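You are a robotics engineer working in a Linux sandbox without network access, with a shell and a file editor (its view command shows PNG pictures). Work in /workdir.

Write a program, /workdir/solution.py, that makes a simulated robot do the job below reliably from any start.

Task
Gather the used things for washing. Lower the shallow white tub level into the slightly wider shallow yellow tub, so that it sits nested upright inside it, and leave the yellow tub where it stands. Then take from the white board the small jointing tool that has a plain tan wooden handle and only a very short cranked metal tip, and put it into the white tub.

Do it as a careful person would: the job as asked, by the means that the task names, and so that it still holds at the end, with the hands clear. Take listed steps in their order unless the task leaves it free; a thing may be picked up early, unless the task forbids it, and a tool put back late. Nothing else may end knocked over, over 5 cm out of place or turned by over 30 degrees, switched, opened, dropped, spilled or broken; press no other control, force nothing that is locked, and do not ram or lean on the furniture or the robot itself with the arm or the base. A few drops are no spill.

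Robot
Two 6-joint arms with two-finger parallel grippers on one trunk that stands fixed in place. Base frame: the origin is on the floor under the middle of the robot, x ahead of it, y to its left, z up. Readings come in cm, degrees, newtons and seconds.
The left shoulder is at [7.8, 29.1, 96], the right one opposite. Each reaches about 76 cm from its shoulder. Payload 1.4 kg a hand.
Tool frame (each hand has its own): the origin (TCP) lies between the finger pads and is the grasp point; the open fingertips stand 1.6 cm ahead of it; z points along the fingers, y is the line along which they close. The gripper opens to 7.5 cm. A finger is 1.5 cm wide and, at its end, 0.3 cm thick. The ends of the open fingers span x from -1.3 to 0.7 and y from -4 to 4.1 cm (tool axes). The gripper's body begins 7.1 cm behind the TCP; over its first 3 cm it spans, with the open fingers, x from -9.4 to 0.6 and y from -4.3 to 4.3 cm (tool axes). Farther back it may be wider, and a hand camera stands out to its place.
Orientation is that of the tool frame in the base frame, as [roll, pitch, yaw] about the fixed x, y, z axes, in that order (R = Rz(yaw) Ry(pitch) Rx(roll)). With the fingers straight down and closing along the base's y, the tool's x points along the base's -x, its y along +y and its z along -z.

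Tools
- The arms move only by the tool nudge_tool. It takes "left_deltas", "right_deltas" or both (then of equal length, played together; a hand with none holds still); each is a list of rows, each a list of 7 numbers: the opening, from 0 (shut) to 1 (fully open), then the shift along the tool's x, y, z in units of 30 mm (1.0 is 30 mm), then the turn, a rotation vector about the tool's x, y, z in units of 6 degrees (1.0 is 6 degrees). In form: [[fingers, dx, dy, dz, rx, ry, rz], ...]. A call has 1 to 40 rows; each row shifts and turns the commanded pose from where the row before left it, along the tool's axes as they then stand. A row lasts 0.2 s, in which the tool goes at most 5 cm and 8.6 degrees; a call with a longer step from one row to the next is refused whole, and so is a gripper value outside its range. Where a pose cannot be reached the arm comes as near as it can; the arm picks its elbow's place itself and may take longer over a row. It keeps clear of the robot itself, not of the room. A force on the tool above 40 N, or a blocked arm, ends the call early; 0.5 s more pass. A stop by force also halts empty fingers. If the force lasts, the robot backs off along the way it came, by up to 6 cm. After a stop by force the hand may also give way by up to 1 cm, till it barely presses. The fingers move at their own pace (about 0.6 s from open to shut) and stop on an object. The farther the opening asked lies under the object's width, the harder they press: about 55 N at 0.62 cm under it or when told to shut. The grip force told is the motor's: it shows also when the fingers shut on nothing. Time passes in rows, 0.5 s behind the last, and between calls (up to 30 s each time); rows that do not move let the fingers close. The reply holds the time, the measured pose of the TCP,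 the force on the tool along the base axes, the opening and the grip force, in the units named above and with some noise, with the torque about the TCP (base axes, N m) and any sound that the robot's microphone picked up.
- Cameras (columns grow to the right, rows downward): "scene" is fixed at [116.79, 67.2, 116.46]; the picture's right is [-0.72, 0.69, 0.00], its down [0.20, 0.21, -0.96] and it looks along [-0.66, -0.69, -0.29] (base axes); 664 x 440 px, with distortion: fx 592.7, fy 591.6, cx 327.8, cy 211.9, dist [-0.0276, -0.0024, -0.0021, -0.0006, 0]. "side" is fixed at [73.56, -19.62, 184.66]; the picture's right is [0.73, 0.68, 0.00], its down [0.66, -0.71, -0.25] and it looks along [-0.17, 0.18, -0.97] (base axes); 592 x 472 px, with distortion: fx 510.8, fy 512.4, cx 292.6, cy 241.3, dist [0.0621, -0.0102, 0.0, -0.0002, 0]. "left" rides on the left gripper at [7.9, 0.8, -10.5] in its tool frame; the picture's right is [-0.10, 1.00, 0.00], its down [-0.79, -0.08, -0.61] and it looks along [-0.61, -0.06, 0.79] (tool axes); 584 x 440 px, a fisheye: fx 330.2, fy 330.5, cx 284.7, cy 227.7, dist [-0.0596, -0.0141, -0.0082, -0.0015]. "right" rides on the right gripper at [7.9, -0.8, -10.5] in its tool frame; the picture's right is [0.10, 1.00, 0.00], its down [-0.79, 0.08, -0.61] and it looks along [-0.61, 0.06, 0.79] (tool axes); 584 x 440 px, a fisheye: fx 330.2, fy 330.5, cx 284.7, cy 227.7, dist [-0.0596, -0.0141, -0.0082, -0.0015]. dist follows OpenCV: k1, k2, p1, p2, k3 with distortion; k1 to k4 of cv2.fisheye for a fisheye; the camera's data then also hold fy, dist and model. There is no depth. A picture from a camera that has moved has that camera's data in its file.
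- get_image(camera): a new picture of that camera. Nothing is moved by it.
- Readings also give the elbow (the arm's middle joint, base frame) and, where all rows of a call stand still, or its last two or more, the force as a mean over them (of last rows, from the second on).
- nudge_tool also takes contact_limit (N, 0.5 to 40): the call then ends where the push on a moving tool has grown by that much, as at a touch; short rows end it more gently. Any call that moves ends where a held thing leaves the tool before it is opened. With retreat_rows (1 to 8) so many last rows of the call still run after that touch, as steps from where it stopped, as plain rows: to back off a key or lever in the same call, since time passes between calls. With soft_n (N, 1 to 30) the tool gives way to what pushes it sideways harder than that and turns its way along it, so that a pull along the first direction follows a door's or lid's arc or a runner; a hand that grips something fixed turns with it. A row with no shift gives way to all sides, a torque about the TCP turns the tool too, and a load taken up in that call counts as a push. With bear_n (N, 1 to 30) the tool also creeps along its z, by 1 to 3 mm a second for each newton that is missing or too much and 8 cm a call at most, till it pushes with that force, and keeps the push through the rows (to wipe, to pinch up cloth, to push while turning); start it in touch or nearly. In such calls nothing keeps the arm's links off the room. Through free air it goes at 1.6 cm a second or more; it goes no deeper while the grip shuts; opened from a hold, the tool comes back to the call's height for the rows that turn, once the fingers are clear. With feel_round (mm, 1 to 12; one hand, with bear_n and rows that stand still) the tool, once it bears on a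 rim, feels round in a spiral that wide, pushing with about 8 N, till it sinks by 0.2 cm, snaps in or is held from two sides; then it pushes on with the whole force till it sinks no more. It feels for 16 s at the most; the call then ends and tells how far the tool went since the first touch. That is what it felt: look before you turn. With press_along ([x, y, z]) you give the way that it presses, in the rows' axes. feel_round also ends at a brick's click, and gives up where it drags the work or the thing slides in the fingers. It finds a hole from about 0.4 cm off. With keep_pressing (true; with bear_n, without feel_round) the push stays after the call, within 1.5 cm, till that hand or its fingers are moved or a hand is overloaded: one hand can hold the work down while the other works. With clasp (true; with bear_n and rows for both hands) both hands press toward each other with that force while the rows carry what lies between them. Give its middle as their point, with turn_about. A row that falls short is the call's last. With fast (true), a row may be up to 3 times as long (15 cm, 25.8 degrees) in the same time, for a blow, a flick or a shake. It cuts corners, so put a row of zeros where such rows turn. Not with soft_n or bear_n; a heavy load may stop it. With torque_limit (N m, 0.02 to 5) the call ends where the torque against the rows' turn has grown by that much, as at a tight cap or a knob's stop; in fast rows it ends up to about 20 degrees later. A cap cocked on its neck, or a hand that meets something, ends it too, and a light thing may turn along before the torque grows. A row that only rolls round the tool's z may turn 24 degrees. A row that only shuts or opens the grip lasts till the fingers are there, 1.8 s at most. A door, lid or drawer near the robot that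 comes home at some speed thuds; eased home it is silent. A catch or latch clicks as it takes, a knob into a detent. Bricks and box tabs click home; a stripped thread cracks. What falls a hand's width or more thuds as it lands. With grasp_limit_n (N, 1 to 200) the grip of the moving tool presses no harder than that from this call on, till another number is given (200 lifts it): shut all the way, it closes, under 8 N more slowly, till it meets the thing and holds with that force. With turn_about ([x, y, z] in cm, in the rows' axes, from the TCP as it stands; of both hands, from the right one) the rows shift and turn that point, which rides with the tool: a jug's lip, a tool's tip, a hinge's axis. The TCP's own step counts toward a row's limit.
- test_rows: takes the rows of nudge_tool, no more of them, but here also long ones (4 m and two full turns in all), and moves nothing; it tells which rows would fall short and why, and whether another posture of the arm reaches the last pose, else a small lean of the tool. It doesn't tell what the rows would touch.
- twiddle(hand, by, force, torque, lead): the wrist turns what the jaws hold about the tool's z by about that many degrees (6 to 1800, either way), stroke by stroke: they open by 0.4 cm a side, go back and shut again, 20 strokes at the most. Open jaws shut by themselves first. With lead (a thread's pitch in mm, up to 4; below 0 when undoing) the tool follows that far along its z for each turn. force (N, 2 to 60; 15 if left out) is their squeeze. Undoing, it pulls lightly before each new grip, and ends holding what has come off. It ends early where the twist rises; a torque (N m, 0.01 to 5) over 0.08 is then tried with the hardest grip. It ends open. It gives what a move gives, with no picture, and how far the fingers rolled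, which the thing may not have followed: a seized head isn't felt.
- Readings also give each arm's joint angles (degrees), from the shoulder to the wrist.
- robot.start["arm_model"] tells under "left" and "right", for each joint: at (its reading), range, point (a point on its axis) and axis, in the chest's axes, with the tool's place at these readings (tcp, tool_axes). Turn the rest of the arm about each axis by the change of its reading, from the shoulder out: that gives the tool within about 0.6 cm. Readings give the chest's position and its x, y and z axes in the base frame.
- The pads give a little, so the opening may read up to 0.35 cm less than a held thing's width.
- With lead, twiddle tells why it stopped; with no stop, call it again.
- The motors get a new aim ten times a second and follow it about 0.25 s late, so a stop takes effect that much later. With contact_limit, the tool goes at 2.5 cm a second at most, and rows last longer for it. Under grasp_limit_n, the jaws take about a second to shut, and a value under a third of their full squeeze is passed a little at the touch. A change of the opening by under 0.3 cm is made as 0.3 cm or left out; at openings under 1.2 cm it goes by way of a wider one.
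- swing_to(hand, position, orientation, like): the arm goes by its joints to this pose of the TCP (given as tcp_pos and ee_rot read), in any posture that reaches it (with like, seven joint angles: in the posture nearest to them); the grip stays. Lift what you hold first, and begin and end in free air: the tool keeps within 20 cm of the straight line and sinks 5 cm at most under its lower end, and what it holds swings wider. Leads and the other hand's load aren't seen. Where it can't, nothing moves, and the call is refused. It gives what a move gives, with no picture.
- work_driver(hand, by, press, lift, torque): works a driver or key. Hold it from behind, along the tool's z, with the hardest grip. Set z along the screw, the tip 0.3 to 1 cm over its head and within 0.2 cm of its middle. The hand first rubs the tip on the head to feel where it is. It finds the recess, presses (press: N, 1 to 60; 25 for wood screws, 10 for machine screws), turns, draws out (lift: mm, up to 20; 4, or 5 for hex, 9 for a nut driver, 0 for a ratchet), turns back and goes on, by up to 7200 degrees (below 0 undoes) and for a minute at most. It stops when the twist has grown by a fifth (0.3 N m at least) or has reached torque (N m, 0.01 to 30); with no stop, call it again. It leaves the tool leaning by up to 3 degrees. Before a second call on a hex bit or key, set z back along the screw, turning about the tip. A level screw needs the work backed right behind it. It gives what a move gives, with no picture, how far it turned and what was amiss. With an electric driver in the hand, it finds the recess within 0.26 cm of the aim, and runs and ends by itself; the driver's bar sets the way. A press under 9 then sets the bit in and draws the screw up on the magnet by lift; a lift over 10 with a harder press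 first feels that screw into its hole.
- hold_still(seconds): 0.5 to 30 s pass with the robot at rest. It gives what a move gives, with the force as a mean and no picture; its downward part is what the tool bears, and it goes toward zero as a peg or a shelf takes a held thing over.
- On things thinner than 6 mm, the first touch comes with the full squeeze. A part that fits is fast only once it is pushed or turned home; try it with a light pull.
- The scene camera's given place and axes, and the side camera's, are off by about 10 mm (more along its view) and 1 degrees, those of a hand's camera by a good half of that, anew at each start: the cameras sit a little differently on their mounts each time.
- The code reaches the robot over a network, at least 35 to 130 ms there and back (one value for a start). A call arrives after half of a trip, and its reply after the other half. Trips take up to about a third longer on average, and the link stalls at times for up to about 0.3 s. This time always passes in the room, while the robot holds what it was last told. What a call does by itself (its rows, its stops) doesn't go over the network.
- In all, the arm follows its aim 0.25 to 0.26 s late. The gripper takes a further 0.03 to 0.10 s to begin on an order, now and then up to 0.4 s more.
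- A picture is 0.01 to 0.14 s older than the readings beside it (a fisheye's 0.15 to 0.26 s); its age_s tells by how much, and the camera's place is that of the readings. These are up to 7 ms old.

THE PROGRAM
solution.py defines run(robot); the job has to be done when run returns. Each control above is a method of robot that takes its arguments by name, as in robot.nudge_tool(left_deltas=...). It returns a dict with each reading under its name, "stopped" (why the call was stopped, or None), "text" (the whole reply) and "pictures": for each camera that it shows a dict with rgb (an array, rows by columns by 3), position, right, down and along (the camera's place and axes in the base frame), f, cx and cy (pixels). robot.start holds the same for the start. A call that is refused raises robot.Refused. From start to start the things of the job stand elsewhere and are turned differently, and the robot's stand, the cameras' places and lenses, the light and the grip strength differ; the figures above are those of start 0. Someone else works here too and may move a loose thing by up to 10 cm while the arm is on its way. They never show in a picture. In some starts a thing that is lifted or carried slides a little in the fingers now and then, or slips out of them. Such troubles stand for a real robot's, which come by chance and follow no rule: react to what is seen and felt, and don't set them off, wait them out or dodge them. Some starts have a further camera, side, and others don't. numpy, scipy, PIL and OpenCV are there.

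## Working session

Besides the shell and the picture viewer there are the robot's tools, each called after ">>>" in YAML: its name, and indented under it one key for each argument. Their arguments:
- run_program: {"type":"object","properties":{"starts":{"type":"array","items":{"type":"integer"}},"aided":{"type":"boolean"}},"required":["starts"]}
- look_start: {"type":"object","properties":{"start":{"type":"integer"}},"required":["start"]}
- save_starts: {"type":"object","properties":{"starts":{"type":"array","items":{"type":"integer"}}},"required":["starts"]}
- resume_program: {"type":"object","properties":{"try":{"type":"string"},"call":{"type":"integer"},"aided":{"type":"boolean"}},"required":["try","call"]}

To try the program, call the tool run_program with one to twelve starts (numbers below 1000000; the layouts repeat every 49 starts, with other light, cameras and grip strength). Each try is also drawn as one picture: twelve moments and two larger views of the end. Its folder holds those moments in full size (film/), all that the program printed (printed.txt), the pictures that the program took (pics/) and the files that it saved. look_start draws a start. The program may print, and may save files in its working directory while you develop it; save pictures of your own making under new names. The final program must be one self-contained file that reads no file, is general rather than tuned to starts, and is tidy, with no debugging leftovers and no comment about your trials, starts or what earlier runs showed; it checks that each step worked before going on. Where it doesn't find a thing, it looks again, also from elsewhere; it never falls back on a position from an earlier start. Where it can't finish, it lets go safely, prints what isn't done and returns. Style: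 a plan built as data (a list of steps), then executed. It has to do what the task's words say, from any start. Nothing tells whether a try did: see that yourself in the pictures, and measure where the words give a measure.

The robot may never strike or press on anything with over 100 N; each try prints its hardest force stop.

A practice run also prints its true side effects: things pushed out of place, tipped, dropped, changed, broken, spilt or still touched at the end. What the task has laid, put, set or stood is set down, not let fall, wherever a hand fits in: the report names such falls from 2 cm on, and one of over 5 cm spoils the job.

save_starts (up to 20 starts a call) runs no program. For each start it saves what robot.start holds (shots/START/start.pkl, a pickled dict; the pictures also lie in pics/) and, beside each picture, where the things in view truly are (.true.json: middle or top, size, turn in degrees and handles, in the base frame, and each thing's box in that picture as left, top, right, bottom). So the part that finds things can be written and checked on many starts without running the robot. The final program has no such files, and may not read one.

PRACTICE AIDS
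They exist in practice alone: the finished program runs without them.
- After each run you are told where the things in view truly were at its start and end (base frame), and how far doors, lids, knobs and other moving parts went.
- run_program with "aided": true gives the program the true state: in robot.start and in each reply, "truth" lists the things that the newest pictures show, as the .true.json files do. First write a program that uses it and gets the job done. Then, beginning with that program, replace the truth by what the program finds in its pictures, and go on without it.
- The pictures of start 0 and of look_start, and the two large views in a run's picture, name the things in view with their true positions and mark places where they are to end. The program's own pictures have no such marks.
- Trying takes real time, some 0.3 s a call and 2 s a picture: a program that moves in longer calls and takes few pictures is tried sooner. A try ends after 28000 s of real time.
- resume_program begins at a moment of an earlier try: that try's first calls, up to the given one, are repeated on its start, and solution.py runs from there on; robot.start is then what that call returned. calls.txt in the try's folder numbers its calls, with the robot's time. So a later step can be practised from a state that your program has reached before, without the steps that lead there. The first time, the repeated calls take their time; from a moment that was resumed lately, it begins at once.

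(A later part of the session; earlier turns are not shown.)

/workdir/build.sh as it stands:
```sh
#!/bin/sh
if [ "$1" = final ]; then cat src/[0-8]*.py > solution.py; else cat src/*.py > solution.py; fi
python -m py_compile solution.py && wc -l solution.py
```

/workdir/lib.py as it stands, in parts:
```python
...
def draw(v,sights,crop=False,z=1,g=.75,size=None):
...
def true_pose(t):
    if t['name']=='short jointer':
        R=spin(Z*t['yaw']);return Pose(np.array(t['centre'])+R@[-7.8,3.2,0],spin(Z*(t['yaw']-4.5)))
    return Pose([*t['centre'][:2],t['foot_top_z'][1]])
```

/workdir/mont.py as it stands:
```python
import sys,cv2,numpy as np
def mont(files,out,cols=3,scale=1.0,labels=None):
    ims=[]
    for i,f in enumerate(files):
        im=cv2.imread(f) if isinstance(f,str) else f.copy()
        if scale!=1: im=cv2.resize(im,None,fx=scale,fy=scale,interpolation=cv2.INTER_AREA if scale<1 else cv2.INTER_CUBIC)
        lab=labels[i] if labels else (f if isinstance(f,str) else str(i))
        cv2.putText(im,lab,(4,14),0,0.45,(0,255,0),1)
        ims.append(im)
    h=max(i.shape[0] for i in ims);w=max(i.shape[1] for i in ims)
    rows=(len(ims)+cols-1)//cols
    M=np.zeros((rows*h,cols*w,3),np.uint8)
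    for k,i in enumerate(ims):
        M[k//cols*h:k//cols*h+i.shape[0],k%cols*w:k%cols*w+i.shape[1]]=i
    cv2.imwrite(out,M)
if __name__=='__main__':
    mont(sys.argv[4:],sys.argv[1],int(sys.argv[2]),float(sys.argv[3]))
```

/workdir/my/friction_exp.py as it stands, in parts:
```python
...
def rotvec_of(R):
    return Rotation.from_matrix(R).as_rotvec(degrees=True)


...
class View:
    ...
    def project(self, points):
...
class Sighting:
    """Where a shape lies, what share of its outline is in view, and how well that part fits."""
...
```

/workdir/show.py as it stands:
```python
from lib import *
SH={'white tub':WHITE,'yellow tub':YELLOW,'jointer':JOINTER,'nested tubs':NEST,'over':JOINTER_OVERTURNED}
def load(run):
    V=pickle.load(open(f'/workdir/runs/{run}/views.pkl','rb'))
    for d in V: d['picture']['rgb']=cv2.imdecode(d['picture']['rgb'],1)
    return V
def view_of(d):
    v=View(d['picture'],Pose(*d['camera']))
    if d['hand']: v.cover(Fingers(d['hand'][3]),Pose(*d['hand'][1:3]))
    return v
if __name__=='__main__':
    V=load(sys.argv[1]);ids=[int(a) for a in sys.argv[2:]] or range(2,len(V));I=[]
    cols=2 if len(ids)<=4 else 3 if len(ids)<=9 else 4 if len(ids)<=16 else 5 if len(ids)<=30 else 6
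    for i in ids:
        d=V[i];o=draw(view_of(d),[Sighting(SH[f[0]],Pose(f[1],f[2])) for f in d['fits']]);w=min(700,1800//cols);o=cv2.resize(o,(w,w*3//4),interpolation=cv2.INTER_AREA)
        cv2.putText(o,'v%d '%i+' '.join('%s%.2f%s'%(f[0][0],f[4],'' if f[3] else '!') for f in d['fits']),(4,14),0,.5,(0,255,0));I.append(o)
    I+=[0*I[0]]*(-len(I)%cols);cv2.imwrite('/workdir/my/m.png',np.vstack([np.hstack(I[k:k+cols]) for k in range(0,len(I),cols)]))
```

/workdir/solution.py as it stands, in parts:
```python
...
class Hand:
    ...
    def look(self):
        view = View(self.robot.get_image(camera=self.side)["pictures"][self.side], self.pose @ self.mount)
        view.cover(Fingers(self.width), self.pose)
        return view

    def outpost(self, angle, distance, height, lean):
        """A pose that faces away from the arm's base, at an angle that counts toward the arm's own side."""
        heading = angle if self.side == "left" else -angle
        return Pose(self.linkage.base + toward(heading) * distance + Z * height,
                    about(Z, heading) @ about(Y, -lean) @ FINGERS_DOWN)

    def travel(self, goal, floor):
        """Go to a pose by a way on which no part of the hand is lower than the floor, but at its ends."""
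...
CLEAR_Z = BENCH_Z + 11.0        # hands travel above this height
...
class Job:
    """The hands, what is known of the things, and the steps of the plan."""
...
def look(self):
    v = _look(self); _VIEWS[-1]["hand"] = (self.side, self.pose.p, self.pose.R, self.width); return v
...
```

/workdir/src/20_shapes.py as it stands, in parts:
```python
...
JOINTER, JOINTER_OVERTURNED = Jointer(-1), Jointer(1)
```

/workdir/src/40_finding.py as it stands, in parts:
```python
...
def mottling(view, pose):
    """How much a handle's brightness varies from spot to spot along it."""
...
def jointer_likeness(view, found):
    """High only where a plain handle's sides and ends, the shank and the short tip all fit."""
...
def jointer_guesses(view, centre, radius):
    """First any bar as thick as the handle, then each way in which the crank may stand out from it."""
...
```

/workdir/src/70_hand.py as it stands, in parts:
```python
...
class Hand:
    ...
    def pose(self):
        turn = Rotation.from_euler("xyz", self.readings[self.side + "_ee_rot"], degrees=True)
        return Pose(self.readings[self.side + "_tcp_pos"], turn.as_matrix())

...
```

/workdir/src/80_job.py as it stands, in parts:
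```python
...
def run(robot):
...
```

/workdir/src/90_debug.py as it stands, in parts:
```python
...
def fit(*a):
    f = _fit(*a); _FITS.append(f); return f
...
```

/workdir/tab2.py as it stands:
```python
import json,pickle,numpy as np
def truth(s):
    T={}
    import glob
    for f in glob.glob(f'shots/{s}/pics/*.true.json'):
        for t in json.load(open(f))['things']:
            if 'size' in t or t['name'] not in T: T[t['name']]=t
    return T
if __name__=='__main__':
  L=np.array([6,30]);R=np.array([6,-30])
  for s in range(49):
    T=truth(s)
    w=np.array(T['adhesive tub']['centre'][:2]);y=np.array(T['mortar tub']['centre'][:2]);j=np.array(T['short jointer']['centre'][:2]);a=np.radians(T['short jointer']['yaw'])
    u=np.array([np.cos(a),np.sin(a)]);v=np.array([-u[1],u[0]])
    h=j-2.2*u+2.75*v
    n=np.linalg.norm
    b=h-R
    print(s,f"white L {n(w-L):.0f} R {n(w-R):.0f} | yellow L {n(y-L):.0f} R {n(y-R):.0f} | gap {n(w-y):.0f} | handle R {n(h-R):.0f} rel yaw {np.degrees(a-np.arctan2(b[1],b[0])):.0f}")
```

View /workdir/my/m1.png

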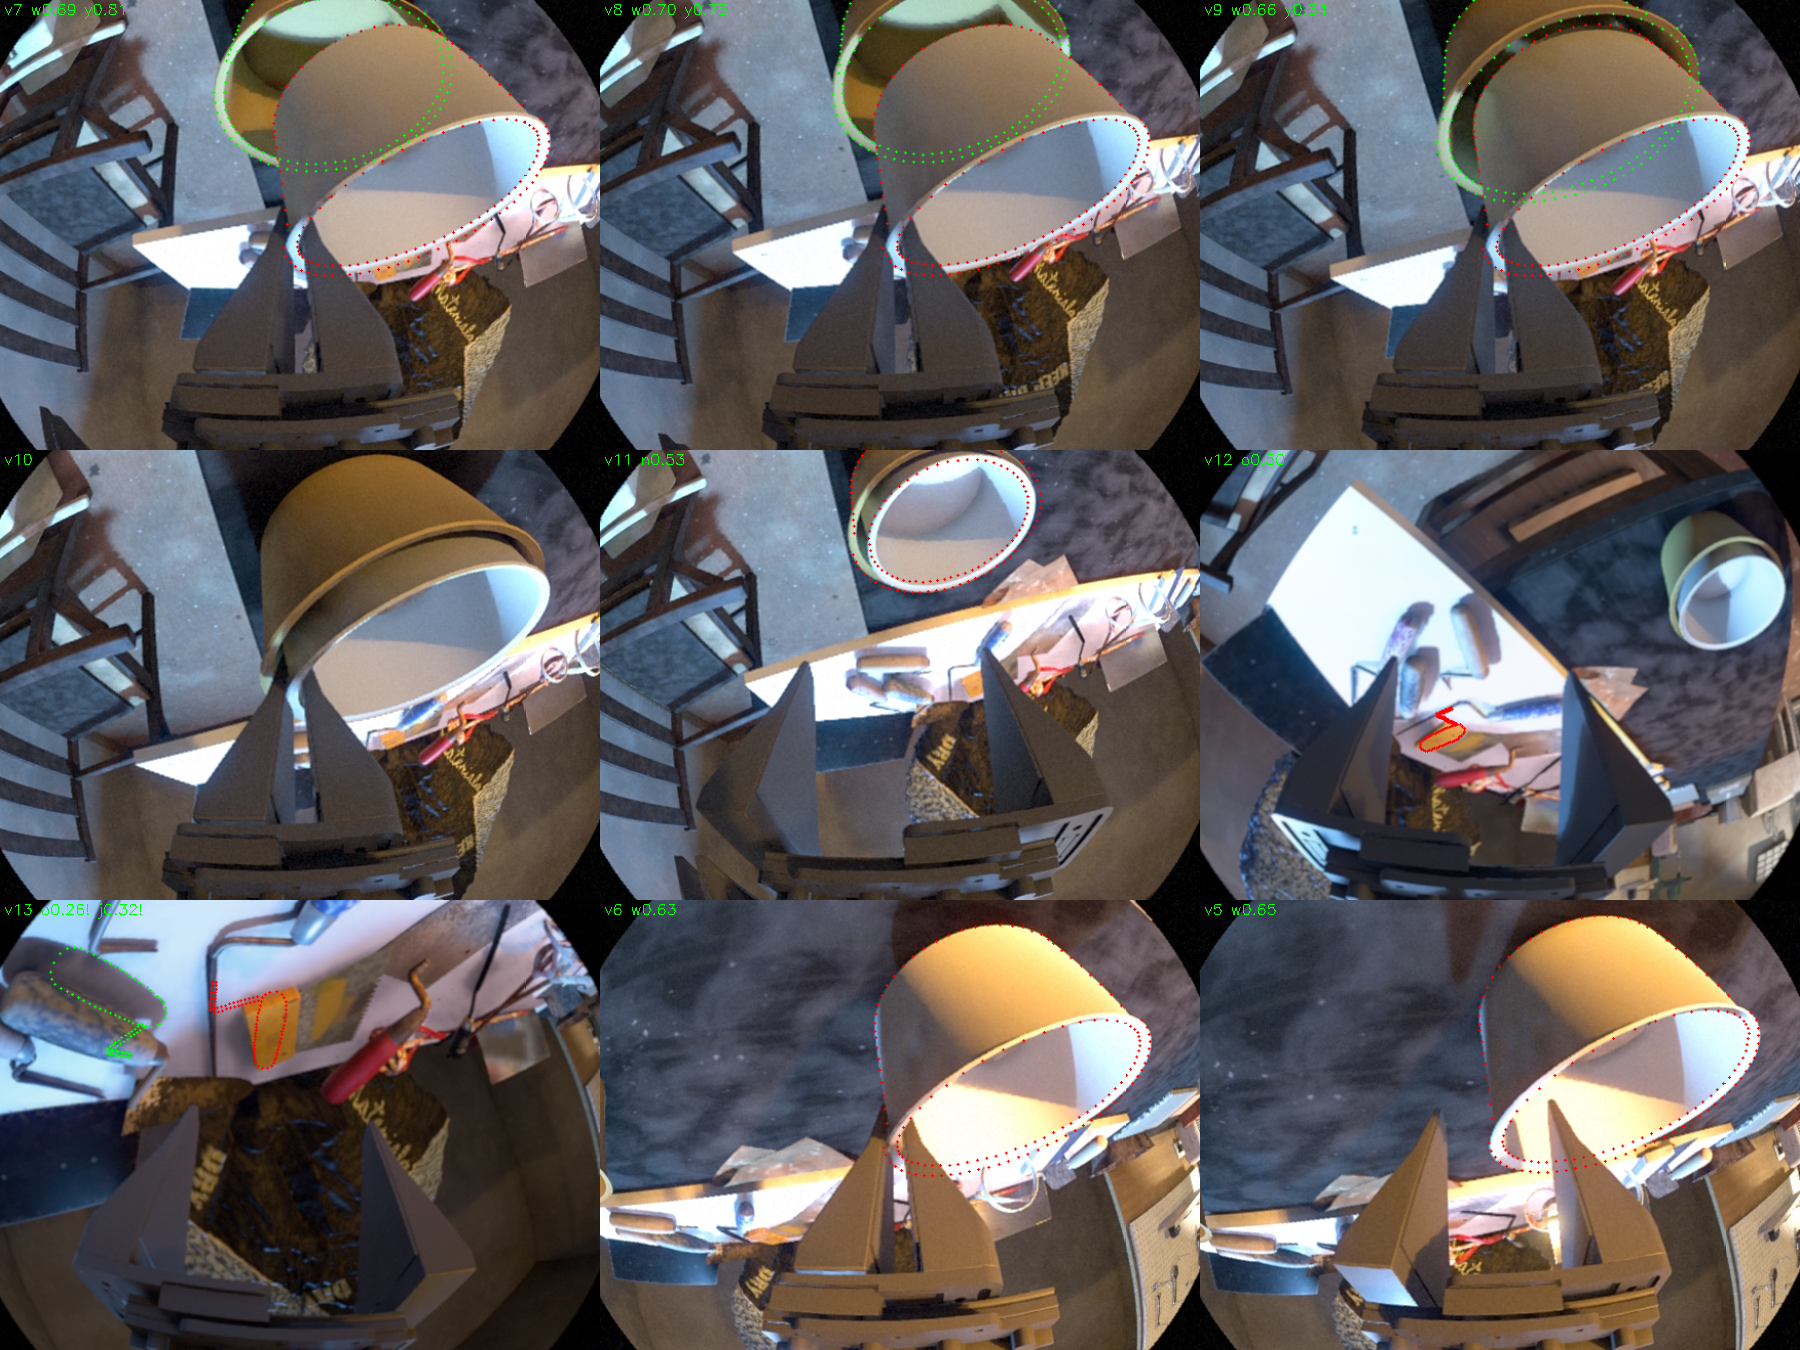

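View /workdir/runs/012_start12/film.png

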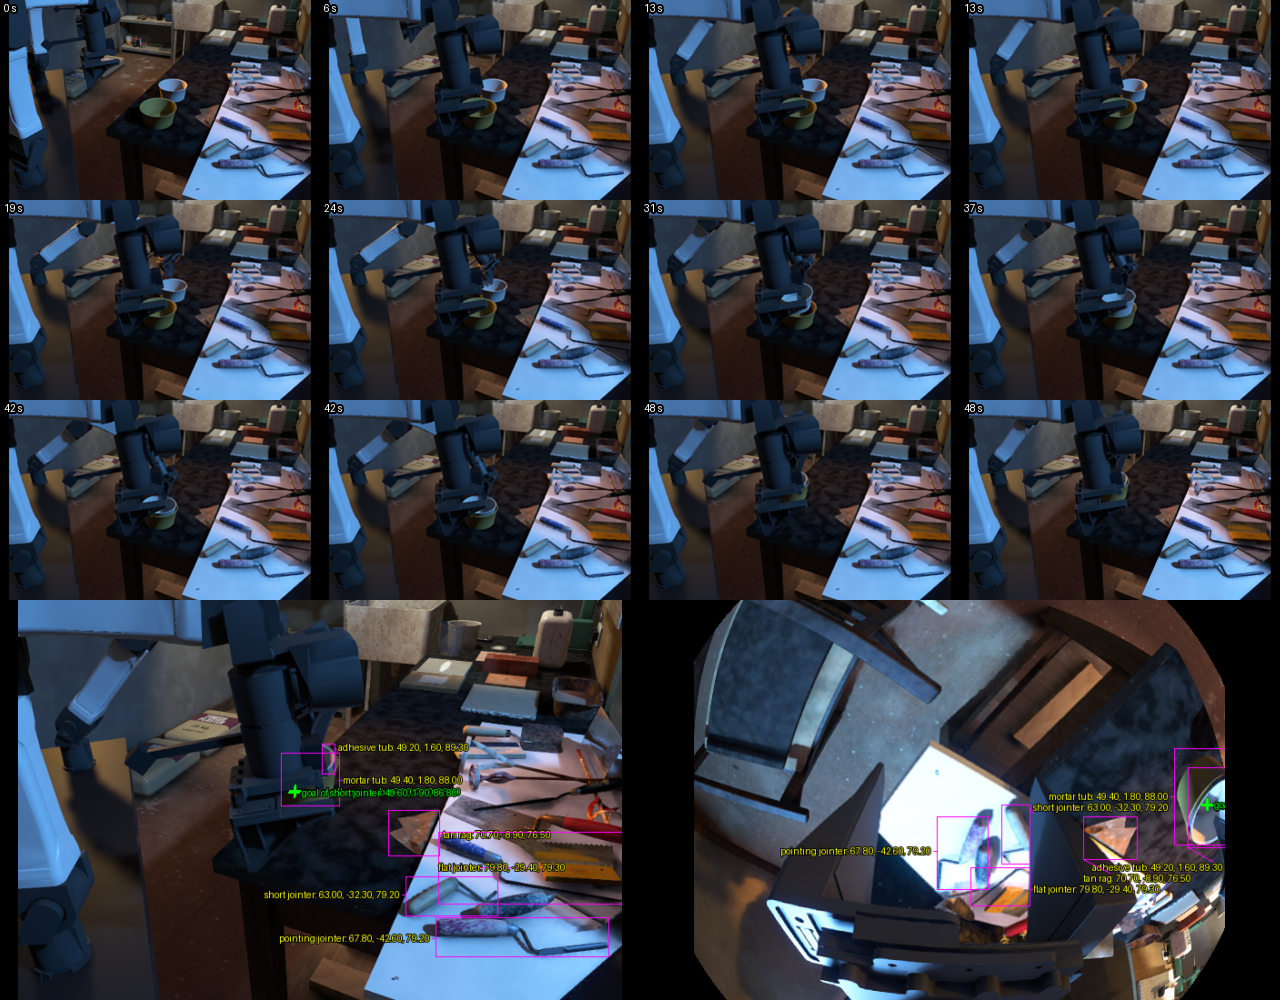

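```bash
cd /workdir; sed -n '/== find the j/,$p' runs/012_start9/debug.txt | cut -c1-200; cat > j1.py <<'E'
from show import *
np.set_printoptions(precision=2,suppress=True,linewidth=200)
I=[]
for run,i,s in(('012_start4',12,4),('012_start9',15,9)):
    v=view_of(load(run)[i]);tp=true_pose(truth(s)['short jointer']);print('true',tp(JOINTER.middle))
    G=jointer_guesses(v,np.array([55.,0,79.1]),60);F=[]
    for g in G+[Sighting(JOINTER,tp)]:
        f=fit(v,g.shape,g.pose,np.array([.6,.5,.3]),2.5);F.append(f)
        print(g.shape is JOINTER,g.middle,'%.2f'%g.score,'->',f.middle,rotvec_of(f.pose.R),'%.2f %.2f %.3f'%(f.score,jointer_likeness(v,f),mottling(v,f.pose)))
    c=v.project(tp.p).astype(int);o=draw(v,F[:-1],z=3)[3*c[1]-180:3*c[1]+480,3*c[0]-400:3*c[0]+400];I.append(o)
cv2.imwrite('my/m.png',np.hstack(I))
E
python j1.py
```

```text
== find the jointer
  #30 t49 l n14 [ 30.17  36.4  102.04] w 7.45 g 0.2 F [-2.5, -1.0, -2.4]  
      err [ 0.02 -0.07  0.04] 0.4 margins 12.1 8
  #31 t52 r n8 [ 43.54 -29.97  95.97] w 7.5 g 0.0 F [-4.6, -0.9, -1.0]  
      err [-0.46  0.03 -0.03] 0.9 margins 11.6 35
  v14 jointer OK of 6 like 0.66 score 0.71 seen 1.00 [ 59.65 -22.72  79.3 ] [-4.  2. 21.] mot 0.005
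== pick up the jointer
  plan 0.2 [ 6.6 25.   0.3  0.5 52.2 28.5 -9.4  0.9 -0.3]
  plan 18.6 [  3.   34.5 -38.    0.8  -4.5  25.2  37.1   2.5  -0.5]
  #33 t56 r n8 [ 57.18 -23.4   91.21] w 7.5 g 0.0 F [-7.2, -1.7, -1.6]  
      err [-0.05 -0.12  0.4 ] 1.1 margins 3.2 32
  v15 jointer OK of 1 like 0.62 score 0.63 seen 1.00 [ 60.96 -23.36  79.41] [-8.  2. 21.] mot 0.010
  #35 t59 r n8 [ 60.93 -22.83  83.41] w 5.4 g 0.0 F [-7.6, -1.4, -1.1]  
      err [ 0.22  0.1  -0.02] 0.4 margins 2.5 39
  v16 jointer NO of 1 like 0.38 score 0.66 seen 0.82 [ 61.21 -23.33  79.34] [-5.  1. 21.] mot 0.030
  v16 jointer NO of 6 like 0.40 score 0.43 seen 0.87 [ 69.35 -20.66  79.21] [ 7.  8. 94.] mot 0.003
SETBACK the jointer isn't in sight where it was
true [ 60.67 -30.33  79.2 ]
True [ 76.08 -23.25  79.1 ] 0.80 -> [ 75.36 -23.11  79.34] [ -8.43   7.47 -51.3 ] 0.70 0.37 0.023
False [ 92.29 -30.65  79.1 ] 0.75 -> [ 92.71 -30.59  79.  ] [ -0.3   -1.8  -30.98] 0.54 0.46 0.002
True [ 80.74 -34.65  79.1 ] 0.72 -> [ 80.78 -34.82  79.3 ] [-26.3    5.1  120.84] 0.59 0.43 0.008
True [ 89.14 -29.85  79.1 ] 0.70 -> [ 88.88 -29.26  79.18] [ 11.4   11.77 140.55] 0.58 0.43 0.003
False [ 88.44 -34.42  79.1 ] 0.68 -> [ 87.79 -34.34  79.28] [  1.09   5.62 141.8 ] 0.55 0.50 0.003
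False [ 90.91 -30.34  79.1 ] 0.67 -> [ 91.02 -30.36  78.71] [ -2.23   3.8  -45.83] 0.49 0.41 0.003
True [ 60.67 -30.33  79.2 ] 0.00 -> [ 61.22 -30.46  79.78] [ 0.31 -0.52 14.77] 0.64 0.64 0.005
true [ 60.67 -23.23  79.2 ]
False [ 93.67 -16.43  79.1 ] 0.75 -> [ 94.18 -16.62  78.93] [ -1.91   0.24 -24.17] 0.49 0.36 0.004
True [ 85.26 -18.91  79.1 ] 0.72 -> [ 84.84 -19.07  79.09] [ 12.86   7.36 152.73] 0.46 0.38 0.010
True [ 61.61 -23.18  79.1 ] 0.71 -> [ 61.   -23.35  79.38] [-7.36  1.86 21.07] 0.63 0.63 0.010
False [93.3  -5.22 79.1 ] 0.71 -> [93.7  -5.27 79.27] [-10.01  -5.26 -14.5 ] 0.52 0.37 0.007
True [92.59 -5.13 79.1 ] 0.70 -> [95.13 -4.89 78.96] [ -2.67  12.78 176.99] 0.57 0.43 0.003
False [ 86.53 -19.3   79.1 ] 0.70 -> [ 86.05 -20.29  79.28] [ -4.63   5.39 -29.96] 0.39 0.34 0.010
True [ 60.67 -23.23  79.2 ] 0.00 -> [ 60.96 -23.36  79.43] [-7.6   2.16 21.02] 0.63 0.62 0.010Traceback (most recent call last):
  File "/workdir/j1.py", line 11, in <module>
    cv2.imwrite('my/m.png',np.hstack(I))
                           ~~~~~~~~~^^^
    return _nx.concatenate(arrs, 1, dtype=dtype, casting=casting)
           ~~~~~~~~~~~~~~~^^^^^^^^^^^^^^^^^^^^^^^^^^^^^^^^^^^^^^^
ValueError: all the input array dimensions except for the concatenation axis must match exactly, but along dimension 0, the array at index 0 has size 660 and the array at index 1 has size 0
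```

View /workdir/my/m.png

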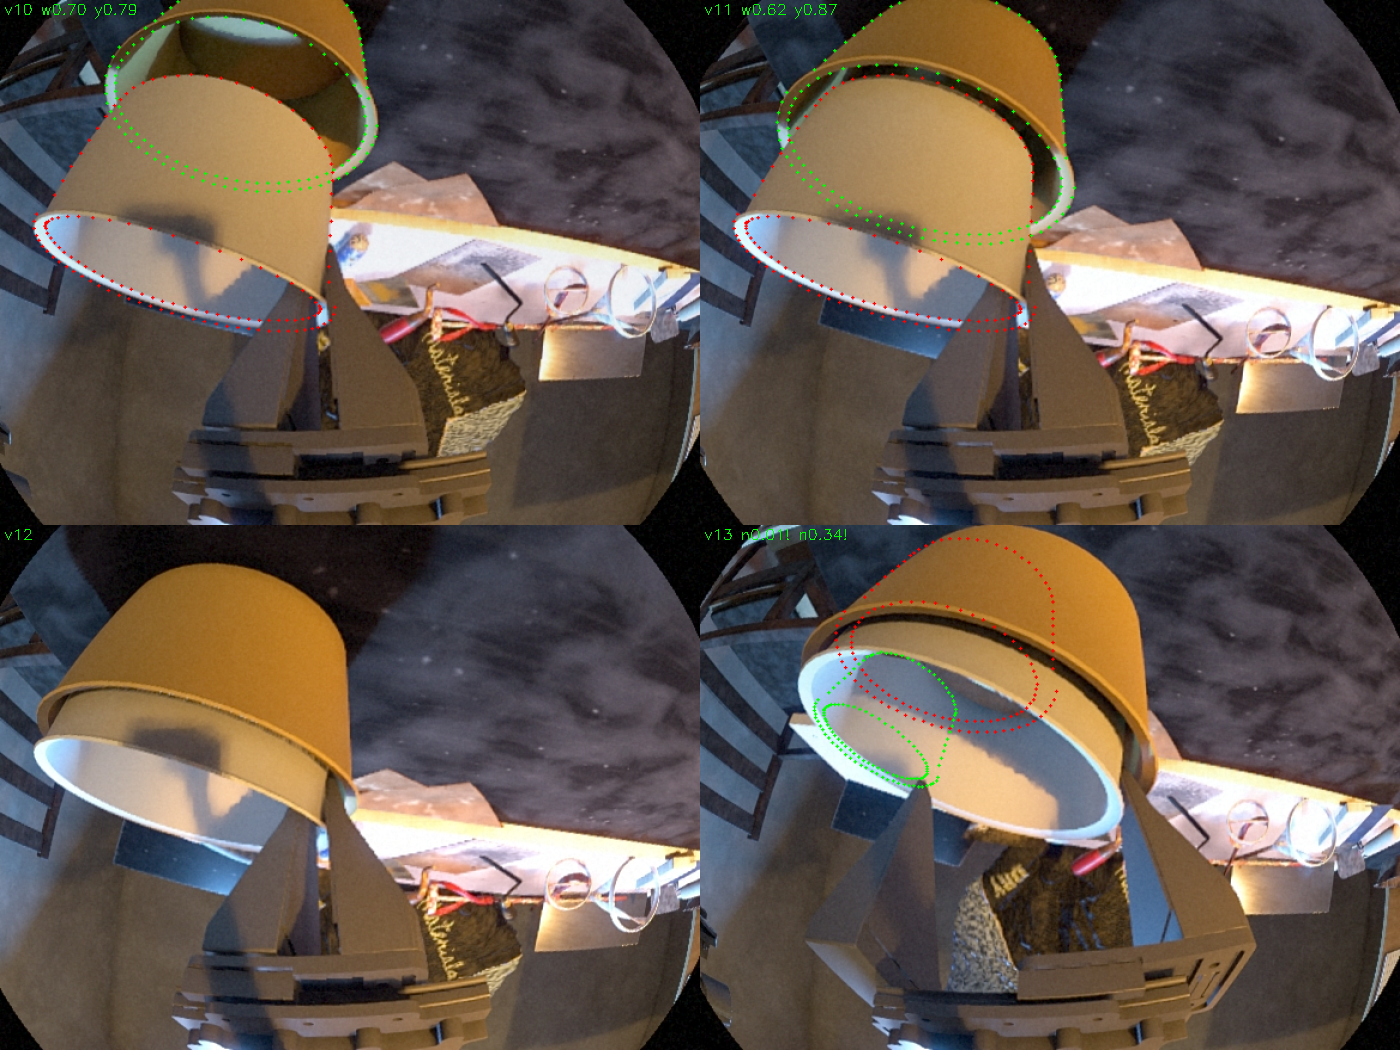

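```bash
cd /workdir; cat > j2.py <<'E'
from show import *
I=[]
for run,i in(('012_start4',12),('012_start9',14),('012_start9',15),('012_start9',16)):
    d=load(run)[i];v=view_of(d);s=int(run.split('start')[1]);tp=true_pose(truth(s)['short jointer'])
    f=fit(v,JOINTER,tp,np.array([.9,.9,.3]),2.5);o=draw(v,[f],True,size=700,g=1);o=cv2.copyMakeBorder(o,0,700-o.shape[0],0,700-o.shape[1],0)
    I.append(o)
cv2.imwrite('my/m.png',np.vstack([np.hstack(I[:2]),np.hstack(I[2:])]))
E
python j2.py; python - <<'E'
from lib import *
for s in range(49):
    T=truth(s);j=T['short jointer'];print(s,j['centre'],j['yaw'],'W',T['adhesive tub']['centre'][:2],'Y',T['mortar tub']['centre'][:2])
E
```

```text
0 [63.0, -32.3, 79.2] 22.0 W [79.0, 19.3] Y [63.0, 4.7]
1 [63.0, -32.3, 79.2] 22.0 W [53.5, 12.5] Y [48.5, -9.0]
2 [66.5, -28.8, 79.2] 22.0 W [65.0, 15.2] Y [41.7, -0.1]
3 [55.9, -32.3, 79.2] 22.0 W [64.4, 28.8] Y [55.8, 5.9]
4 [63.0, -32.3, 79.2] 22.0 W [62.2, 16.4] Y [44.3, -7.6]
5 [66.5, -28.8, 79.2] 22.0 W [73.1, 24.8] Y [57.4, 9.3]
6 [59.5, -35.8, 79.2] 22.0 W [69.4, 14.8] Y [40.0, -3.4]
7 [59.5, -28.8, 79.2] 22.0 W [71.9, 23.4] Y [60.3, 8.3]
8 [59.5, -28.8, 79.2] 22.0 W [81.7, 30.9] Y [60.5, 22.0]
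9 [63.0, -25.2, 79.2] 22.0 W [62.4, 21.1] Y [44.8, 4.0]
10 [59.5, -28.8, 79.2] 22.0 W [63.4, 26.2] Y [47.6, 5.7]
11 [63.0, -32.3, 79.2] 22.0 W [75.7, 34.3] Y [63.8, 9.7]
12 [63.0, -32.3, 79.2] 22.0 W [63.4, 11.9] Y [49.6, -4.8]
13 [55.9, -25.2, 79.2] 22.0 W [65.5, 21.0] Y [43.9, -8.5]
14 [59.5, -35.8, 79.2] 22.0 W [66.1, 7.6] Y [49.4, -3.5]
15 [66.5, -28.8, 79.2] 22.0 W [78.2, 29.3] Y [61.3, 9.6]
16 [55.9, -32.3, 79.2] 22.0 W [65.6, 25.6] Y [55.2, 3.0]
17 [55.9, -32.3, 79.2] 22.0 W [69.7, 16.0] Y [45.1, -7.2]
18 [63.0, -25.2, 79.2] 22.0 W [80.5, 23.1] Y [51.3, 11.8]
19 [55.9, -32.3, 79.2] 22.0 W [62.9, 15.8] Y [44.9, 5.9]
20 [63.0, -25.2, 79.2] 22.0 W [61.4, 14.4] Y [45.4, -3.4]
21 [63.0, -32.3, 79.2] 22.0 W [79.4, 29.3] Y [61.2, 7.3]
22 [63.0, -32.3, 79.2] 22.0 W [65.9, 21.5] Y [49.3, -8.8]
23 [77.4, -23.3, 79.2] 67.0 W [48.6, 24.2] Y [39.5, -18.9]
24 [63.0, -32.3, 79.2] 22.0 W [70.1, 29.9] Y [55.5, 4.7]
25 [55.9, -32.3, 79.2] 22.0 W [58.1, 21.3] Y [43.4, 7.5]
26 [72.4, -38.3, 79.2] 67.0 W [45.6, 28.6] Y [46.6, -10.6]
27 [59.5, -35.8, 79.2] 22.0 W [74.2, 24.3] Y [44.0, 2.1]
28 [55.9, -32.3, 79.2] 22.0 W [70.6, 9.1] Y [40.3, 2.8]
29 [59.5, -28.8, 79.2] 22.0 W [68.7, 32.1] Y [44.3, 7.1]
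30 [59.5, -28.8, 79.2] 22.0 W [58.5, 26.8] Y [45.7, -1.4]
31 [55.9, -32.3, 79.2] 22.0 W [70.7, 23.5] Y [56.1, 10.3]
32 [77.4, -33.3, 79.2] 67.0 W [53.3, 26.2] Y [38.8, -6.3]
33 [59.5, -28.8, 79.2] 22.0 W [67.5, 22.6] Y [52.0, 4.0]
34 [55.9, -25.2, 79.2] 22.0 W [55.1, 26.5] Y [37.9, 1.8]
35 [55.9, -32.3, 79.2] 22.0 W [81.5, 28.1] Y [51.8, 8.2]
36 [59.5, -28.8, 79.2] 22.0 W [67.5, 18.5] Y [55.4, 3.1]
37 [63.0, -32.3, 79.2] 22.0 W [82.2, 34.2] Y [62.1, 9.1]
38 [59.5, -28.8, 79.2] 22.0 W [63.6, 22.3] Y [48.3, 4.2]
39 [55.9, -32.3, 79.2] 22.0 W [72.1, 35.4] Y [56.1, 8.3]
40 [59.5, -28.8, 79.2] 22.0 W [68.4, 32.4] Y [54.0, 11.0]
41 [59.5, -21.7, 79.2] 22.0 W [71.0, 33.8] Y [52.8, 25.2]
42 [63.0, -25.2, 79.2] 22.0 W [61.5, 20.9] Y [45.4, 7.6]
43 [59.5, -28.8, 79.2] 22.0 W [70.4, 23.3] Y [48.3, 9.0]
44 [55.9, -32.3, 79.2] 22.0 W [59.5, 11.3] Y [37.3, -1.6]
45 [55.9, -32.3, 79.2] 22.0 W [79.1, 35.9] Y [44.0, 7.5]
46 [72.4, -28.3, 79.2] 67.0 W [43.6, 18.2] Y [34.7, -17.4]
47 [63.0, -32.3, 79.2] 22.0 W [73.5, 32.6] Y [53.2, 4.0]
48 [66.5, -28.8, 79.2] 22.0 W [65.8, 18.7] Y [53.5, -2.1]
```

View /workdir/my/m.png

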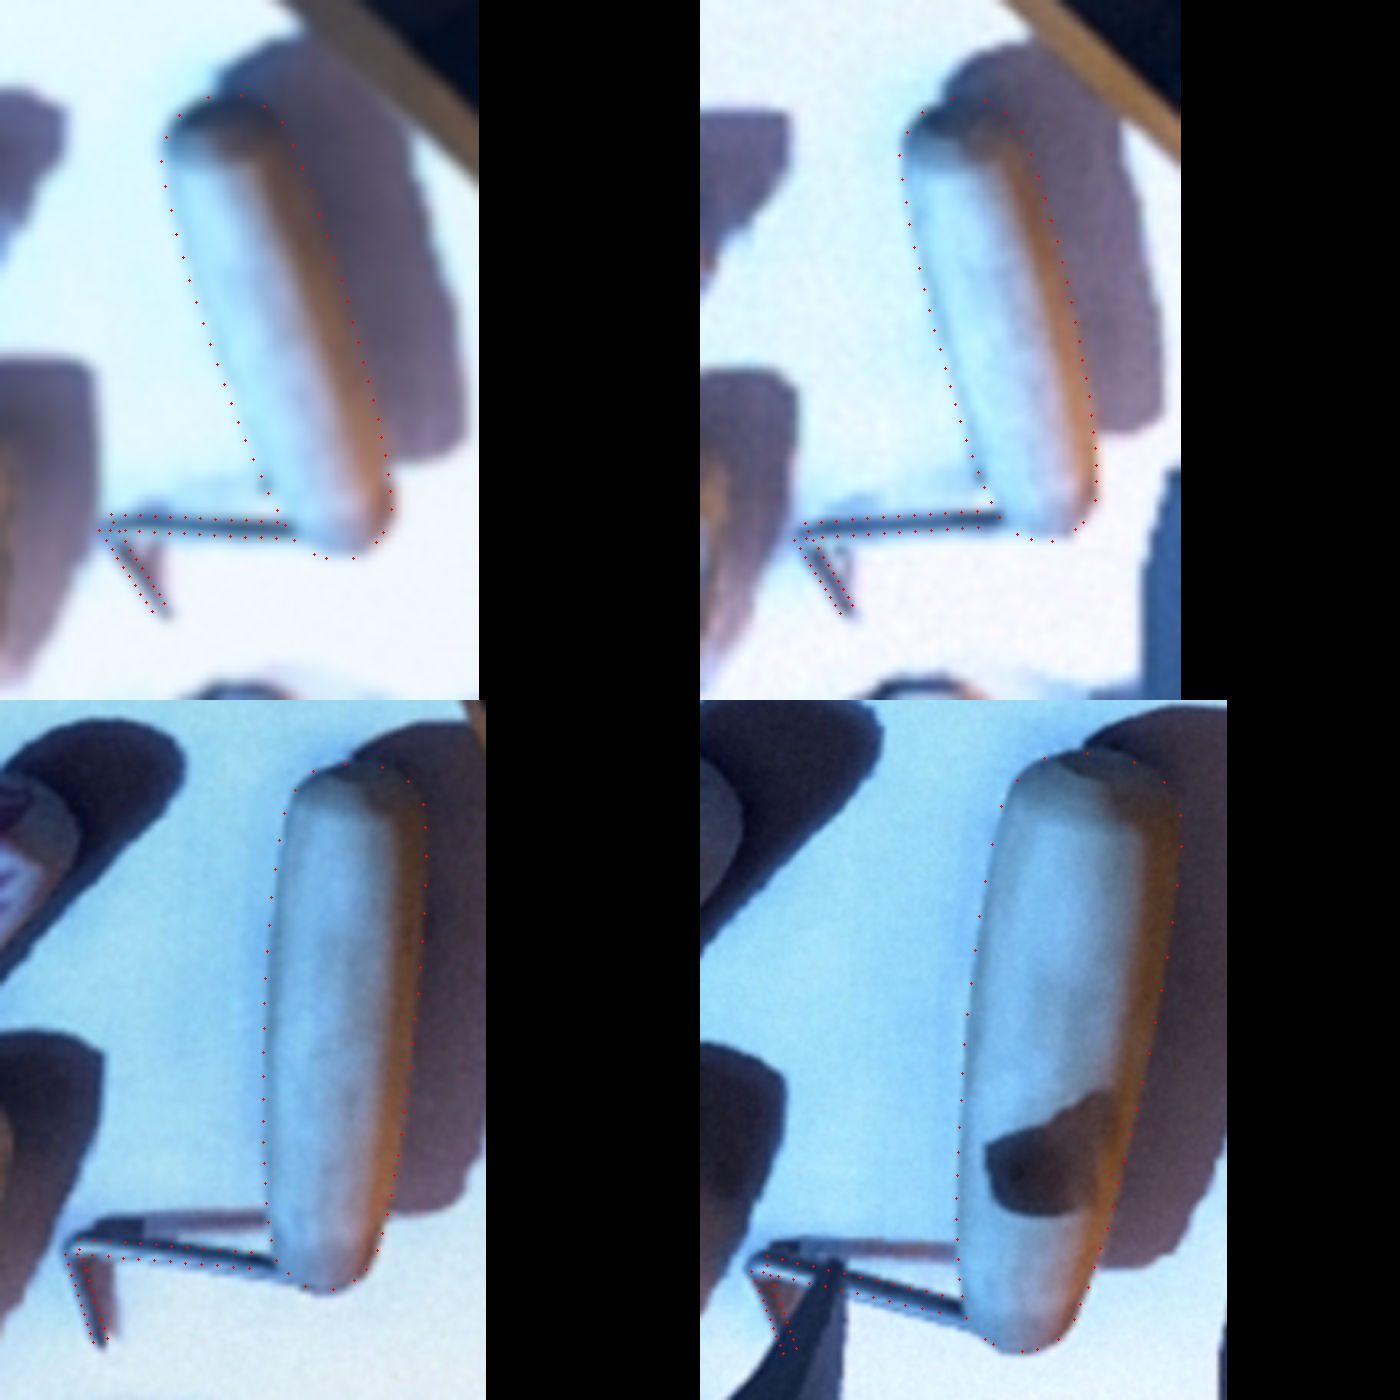

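```bash
cd /workdir; ./build.sh; cat >> solution.py <<'E'

def _run(robot):
    job=Job(robot);h=job.hands[0]
    for post in ((0,42,96,15),(0,53,95,22),(-22,48,95,20),(22,48,95,20)):
        h.travel(h.outpost(*post),CLEAR_Z);h.look()
E
```

```text
1098 solution.py
```

>>> run_program:
  starts: [0,2,3,4,5,6,8,13,18,23,26,32]

```text
start 0: the program ran to its end; ended at 14 s after 8 calls; force stops 0; side effects: none; picture: runs/013_start0/film.png
truly, at the start (base frame, cm): adhesive tub middle [79.0, 19.3, 79.4], turned 179.0 degrees; mortar tub middle [63.0, 4.7, 79.7], turned -143.0 degrees; short jointer middle [63.0, -32.3, 79.2], turned 22.0 degrees
truly, at the end (base frame, cm): adhesive tub middle [79.0, 19.3, 79.4], turned 179.0 degrees; mortar tub middle [63.0, 4.7, 79.7], turned -143.0 degrees; short jointer middle [63.0, -32.3, 79.2], turned 22.0 degrees; pointing jointer middle [67.8, -42.6, 79.2], turned -14.0 degrees; finishing trowel middle [72.1, -59.2, 80.3], turned -166.0 degrees; tongue trowel middle [80.0, -39.8, 79.9], turned 14.0 degrees; flat jointer middle [79.8, -29.4, 79.3], turned -39.0 degrees
truly, parts that move: safety drawer slides from 0 (shut) to 330 (open) mm: 0 at the start, 0 to 0 on the way, 0 at the end
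cpu 1 views 6

start 2: the program ran to its end; ended at 13 s after 8 calls; force stops 0; side effects: none; picture: runs/013_start2/film.png
truly, at the start (base frame, cm): adhesive tub middle [65.0, 15.2, 79.4], turned 124.0 degrees; mortar tub middle [41.7, -0.1, 79.7], turned -47.0 degrees; short jointer middle [66.5, -28.8, 79.2], turned 22.0 degrees
truly, at the end (base frame, cm): adhesive tub middle [65.0, 15.2, 79.4], turned 124.0 degrees; mortar tub middle [41.7, -0.1, 79.7], turned -47.0 degrees; short jointer middle [66.5, -28.8, 79.2], turned 22.0 degrees; pointing jointer middle [71.3, -39.1, 79.2], turned -14.0 degrees; finishing trowel middle [75.7, -55.6, 80.3], turned -166.0 degrees; tongue trowel middle [83.5, -36.3, 79.9], turned 14.0 degrees; flat jointer middle [83.4, -25.9, 79.3], turned -39.0 degrees
truly, parts that move: safety drawer slides from 0 (shut) to 330 (open) mm: 0 at the start, 0 to 0 on the way, 0 at the end
cpu 1 views 6

start 3: the program ran to its end; ended at 14 s after 8 calls; force stops 0; side effects: none; picture: runs/013_start3/film.png
truly, at the start (base frame, cm): adhesive tub middle [64.4, 28.8, 79.4], turned 168.0 degrees; mortar tub middle [55.8, 5.9, 79.7], turned 127.0 degrees; short jointer middle [55.9, -32.3, 79.2], turned 22.0 degrees
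truly, at the end (base frame, cm): adhesive tub middle [64.4, 28.8, 79.4], turned 168.0 degrees; mortar tub middle [55.8, 5.9, 79.7], turned 127.0 degrees; short jointer middle [55.9, -32.3, 79.2], turned 22.0 degrees; pointing jointer middle [60.7, -42.6, 79.2], turned -14.0 degrees; finishing trowel middle [65.1, -59.2, 80.3], turned -166.0 degrees; tongue trowel middle [72.9, -39.9, 79.9], turned 14.0 degrees; flat jointer middle [72.8, -29.4, 79.3], turned -39.0 degrees; notched spreader middle [82.8, -31.2, 78.5], turned 62.0 degrees
truly, parts that move: safety drawer slides from 0 (shut) to 330 (open) mm: 0 at the start, 0 to 0 on the way, 0 at the end
cpu 1 views 6

start 4: the program ran to its end; ended at 13 s after 8 calls; force stops 0; side effects: none; picture: runs/013_start4/film.png
truly, at the start (base frame, cm): adhesive tub middle [62.2, 16.4, 79.4], turned 58.0 degrees; mortar tub middle [44.3, -7.6, 79.7], turned 36.0 degrees; short jointer middle [63.0, -32.3, 79.2], turned 22.0 degrees
truly, at the end (base frame, cm): adhesive tub middle [62.2, 16.4, 79.4], turned 58.0 degrees; mortar tub middle [44.3, -7.6, 79.7], turned 36.0 degrees; short jointer middle [63.0, -32.3, 79.2], turned 22.0 degrees; pointing jointer middle [67.8, -42.6, 79.2], turned -14.0 degrees; finishing trowel middle [72.1, -59.2, 80.3], turned -166.0 degrees; tongue trowel middle [80.0, -39.8, 79.9], turned 14.0 degrees; flat jointer middle [79.8, -29.4, 79.3], turned -39.0 degrees
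truly, parts that move: safety drawer slides from 0 (shut) to 330 (open) mm: 0 at the start, 0 to 0 on the way, 0 at the end
cpu 1 views 6

start 5: the program ran to its end; ended at 13 s after 8 calls; force stops 0; side effects: none; picture: runs/013_start5/film.png
truly, at the start (base frame, cm): adhesive tub middle [73.1, 24.8, 79.4], turned 53.0 degrees; mortar tub middle [57.4, 9.3, 79.7], turned -15.0 degrees; short jointer middle [66.5, -28.8, 79.2], turned 22.0 degrees
truly, at the end (base frame, cm): adhesive tub middle [73.1, 24.8, 79.4], turned 53.0 degrees; mortar tub middle [57.4, 9.3, 79.7], turned -15.0 degrees; short jointer middle [66.5, -28.8, 79.2], turned 22.0 degrees; pointing jointer middle [71.3, -39.1, 79.2], turned -14.0 degrees; finishing trowel middle [75.7, -55.6, 80.3], turned -166.0 degrees; tongue trowel middle [83.5, -36.3, 79.9], turned 14.0 degrees; flat jointer middle [83.4, -25.9, 79.3], turned -39.0 degrees
truly, parts that move: safety drawer slides from 0 (shut) to 330 (open) mm: 0 at the start, 0 to 0 on the way, 0 at the end
cpu 1 views 6

start 6: the program ran to its end; ended at 13 s after 8 calls; force stops 0; side effects: none; picture: runs/013_start6/film.png
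truly, at the start (base frame, cm): adhesive tub middle [69.4, 14.8, 79.4], turned -96.0 degrees; mortar tub middle [40.0, -3.4, 79.7], turned -42.0 degrees; short jointer middle [59.5, -35.8, 79.2], turned 22.0 degrees
truly, at the end (base frame, cm): adhesive tub middle [69.4, 14.8, 79.4], turned -96.0 degrees; mortar tub middle [40.0, -3.4, 79.7], turned -42.0 degrees; short jointer middle [59.5, -35.8, 79.2], turned 22.0 degrees; pointing jointer middle [64.3, -46.1, 79.2], turned -14.0 degrees; finishing trowel middle [68.6, -62.7, 80.3], turned -166.0 degrees; tongue trowel middle [76.5, -43.4, 79.9], turned 14.0 degrees; flat jointer middle [76.3, -32.9, 79.3], turned -39.0 degrees; notched spreader middle [86.3, -34.8, 78.5], turned 62.0 degrees; tan rag middle [67.2, -12.5, 76.5], its own corners [[75.3, -7.7, 76.9], [61.1, -10.8, 76.3], [62.8, -20.6, 76.7], [65.6, -6.5, 76.3]], 62% lying open
truly, parts that move: safety drawer slides from 0 (shut) to 330 (open) mm: 0 at the start, 0 to 0 on the way, 0 at the end
cpu 1 views 6

start 8: the program ran to its end; ended at 12 s after 8 calls; force stops 0; side effects: none; picture: runs/013_start8/film.png
truly, at the start (base frame, cm): adhesive tub middle [81.7, 30.9, 79.4], turned -158.0 degrees; mortar tub middle [60.5, 22.0, 79.7], turned -123.0 degrees; short jointer middle [59.5, -28.8, 79.2], turned 22.0 degrees; pointing jointer middle [64.3, -39.1, 79.2], turned -14.0 degrees; flat jointer middle [76.3, -25.9, 79.3], turned -39.0 degrees; tongue trowel middle [76.4, -36.3, 79.9], turned 14.0 degrees; tan rag middle [67.2, -5.4, 76.5], its own corners [[75.3, -0.7, 76.9], [61.1, -3.8, 76.3], [62.8, -13.5, 76.7], [65.6, 0.5, 76.3]], 62% lying open; finishing trowel middle [68.6, -55.6,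 80.3], turned -166.0 degrees
truly, at the end (base frame, cm): adhesive tub middle [81.7, 30.9, 79.4], turned -158.0 degrees; mortar tub middle [60.5, 22.0, 79.7], turned -123.0 degrees; short jointer middle [59.5, -28.8, 79.2], turned 22.0 degrees; pointing jointer middle [64.3, -39.1, 79.2], turned -14.0 degrees; finishing trowel middle [68.6, -55.6, 80.3], turned -166.0 degrees; tongue trowel middle [76.4, -36.3, 79.9], turned 14.0 degrees; flat jointer middle [76.3, -25.9, 79.3], turned -39.0 degrees; notched spreader middle [86.3, -27.7, 78.5], turned 62.0 degrees
truly, parts that move: safety drawer slides from 0 (shut) to 330 (open) mm: 0 at the start, 0 to 0 on the way, 0 at the end
cpu 1 views 6

start 13: the program ran to its end; ended at 13 s after 8 calls; force stops 0; side effects: none; picture: runs/013_start13/film.png
truly, at the start (base frame, cm): adhesive tub middle [65.5, 21.0, 79.4], turned -58.0 degrees; mortar tub middle [43.9, -8.5, 79.7], turned -152.0 degrees; short jointer middle [55.9, -25.2, 79.2], turned 22.0 degrees
truly, at the end (base frame, cm): adhesive tub middle [65.5, 21.0, 79.4], turned -58.0 degrees; mortar tub middle [43.9, -8.5, 79.7], turned -152.0 degrees; short jointer middle [55.9, -25.2, 79.2], turned 22.0 degrees; finishing trowel middle [65.1, -52.1, 80.3], turned -166.0 degrees; pointing jointer middle [60.7, -35.5, 79.2], turned -14.0 degrees; tongue trowel middle [72.9, -32.8, 79.9], turned 14.0 degrees; flat jointer middle [72.8, -22.3, 79.3], turned -39.0 degrees; notched spreader middle [82.8, -24.1, 78.5], turned 62.0 degrees
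truly, parts that move: safety drawer slides from 0 (shut) to 330 (open) mm: 0 at the start, 0 to 0 on the way, 0 at the end
cpu 1 views 6

start 18: the program ran to its end; ended at 13 s after 8 calls; force stops 0; side effects: none; picture: runs/013_start18/film.png
truly, at the start (base frame, cm): adhesive tub middle [80.5, 23.1, 79.4], turned 163.0 degrees; mortar tub middle [51.3, 11.8, 79.7], turned 96.0 degrees; short jointer middle [63.0, -25.2, 79.2], turned 22.0 degrees
truly, at the end (base frame, cm): adhesive tub middle [80.5, 23.1, 79.4], turned 163.0 degrees; mortar tub middle [51.3, 11.8, 79.7], turned 96.0 degrees; short jointer middle [63.0, -25.2, 79.2], turned 22.0 degrees; pointing jointer middle [67.8, -35.6, 79.2], turned -14.0 degrees; finishing trowel middle [72.1, -52.1, 80.3], turned -166.0 degrees; tongue trowel middle [80.0, -32.8, 79.9], turned 14.0 degrees; flat jointer middle [79.8, -22.3, 79.3], turned -39.0 degrees
truly, parts that move: safety drawer slides from 0 (shut) to 330 (open) mm: 0 at the start, 0 to 0 on the way, 0 at the end
cpu 1 views 6

start 23: the program ran to its end; ended at 13 s after 8 calls; force stops 0; side effects: none; picture: runs/013_start23/film.png
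truly, at the start (base frame, cm): adhesive tub middle [48.6, 24.2, 79.4], turned 132.0 degrees; mortar tub middle [39.5, -18.9, 79.7], turned 166.0 degrees; short jointer middle [77.4, -23.3, 79.2], turned 67.0 degrees
truly, at the end (base frame, cm): adhesive tub middle [48.6, 24.2, 79.4], turned 132.0 degrees; mortar tub middle [39.5, -18.9, 79.7], turned 166.0 degrees; short jointer middle [77.4, -23.3, 79.2], turned 67.0 degrees
truly, parts that move: safety drawer slides from 0 (shut) to 330 (open) mm: 0 at the start, 0 to 0 on the way, 0 at the end
cpu 1 views 6

start 26: the program ran to its end; ended at 13 s after 8 calls; force stops 0; side effects: none; picture: runs/013_start26/film.png
truly, at the start (base frame, cm): adhesive tub middle [45.6, 28.6, 79.4], turned -89.0 degrees; mortar tub middle [46.6, -10.6, 79.7], turned -88.0 degrees; short jointer middle [72.4, -38.3, 79.2], turned 67.0 degrees; tan rag middle [61.3, -16.4, 76.5], its own corners [[63.8, -7.2, 76.9], [55.9, -19.4, 76.3], [64.0, -25.2, 76.7], [56.0, -13.2, 76.3]], 62% lying open; safety drawer middle [48.5, -8.2, 63.4], slid to 0.0 (shut 0.0, open 33.0)
truly, at the end (base frame, cm): adhesive tub middle [45.6, 28.6, 79.4], turned -89.0 degrees; mortar tub middle [46.6, -10.6, 79.7], turned -88.0 degrees; short jointer middle [72.4, -38.3, 79.2], turned 67.0 degrees; pointing jointer middle [83.1, -42.2, 79.2], turned 31.0 degrees; tan rag middle [61.3, -16.4, 76.5], its own corners [[63.8, -7.2, 76.9], [55.9, -19.4, 76.3], [64.0, -25.2, 76.7], [56.0, -13.2, 76.3]], 62% lying open; flat jointer middle [82.2, -24.4, 79.3], turned 6.0 degrees; tongue trowel middle [89.7, -31.6, 79.9], turned 59.0 degrees
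truly, parts that move: safety drawer slides from 0 (shut) to 330 (open) mm: 0 at the start, 0 to 0 on the way, 0 at the end
cpu 1 views 6

start 32: the program ran to its end; ended at 13 s after 8 calls; force stops 0; side effects: none; picture: runs/013_start32/film.png
truly, at the start (base frame, cm): adhesive tub middle [53.3, 26.2, 79.4], turned 130.0 degrees; mortar tub middle [38.8, -6.3, 79.7], turned -114.0 degrees; short jointer middle [77.4, -33.3, 79.2], turned 67.0 degrees; tan rag middle [66.3, -11.4, 76.5], its own corners [[68.8, -2.2, 76.9], [60.9, -14.4, 76.3], [69.0, -20.2, 76.7], [61.0, -8.2, 76.3]], 62% lying open
truly, at the end (base frame, cm): adhesive tub middle [53.3, 26.2, 79.4], turned 130.0 degrees; mortar tub middle [38.8, -6.3, 79.7], turned -114.0 degrees; short jointer middle [77.4, -33.3, 79.2], turned 67.0 degrees; pointing jointer middle [88.1, -37.2, 79.2], turned 31.0 degrees; tan rag middle [66.3, -11.4, 76.5], its own corners [[68.8, -2.2, 76.9], [60.9, -14.4, 76.3], [69.0, -20.2, 76.7], [61.0, -8.2, 76.3]], 62% lying open
truly, parts that move: safety drawer slides from 0 (shut) to 330 (open) mm: 0 at the start, 0 to 0 on the way, 0 at the end
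cpu 1 views 6
```

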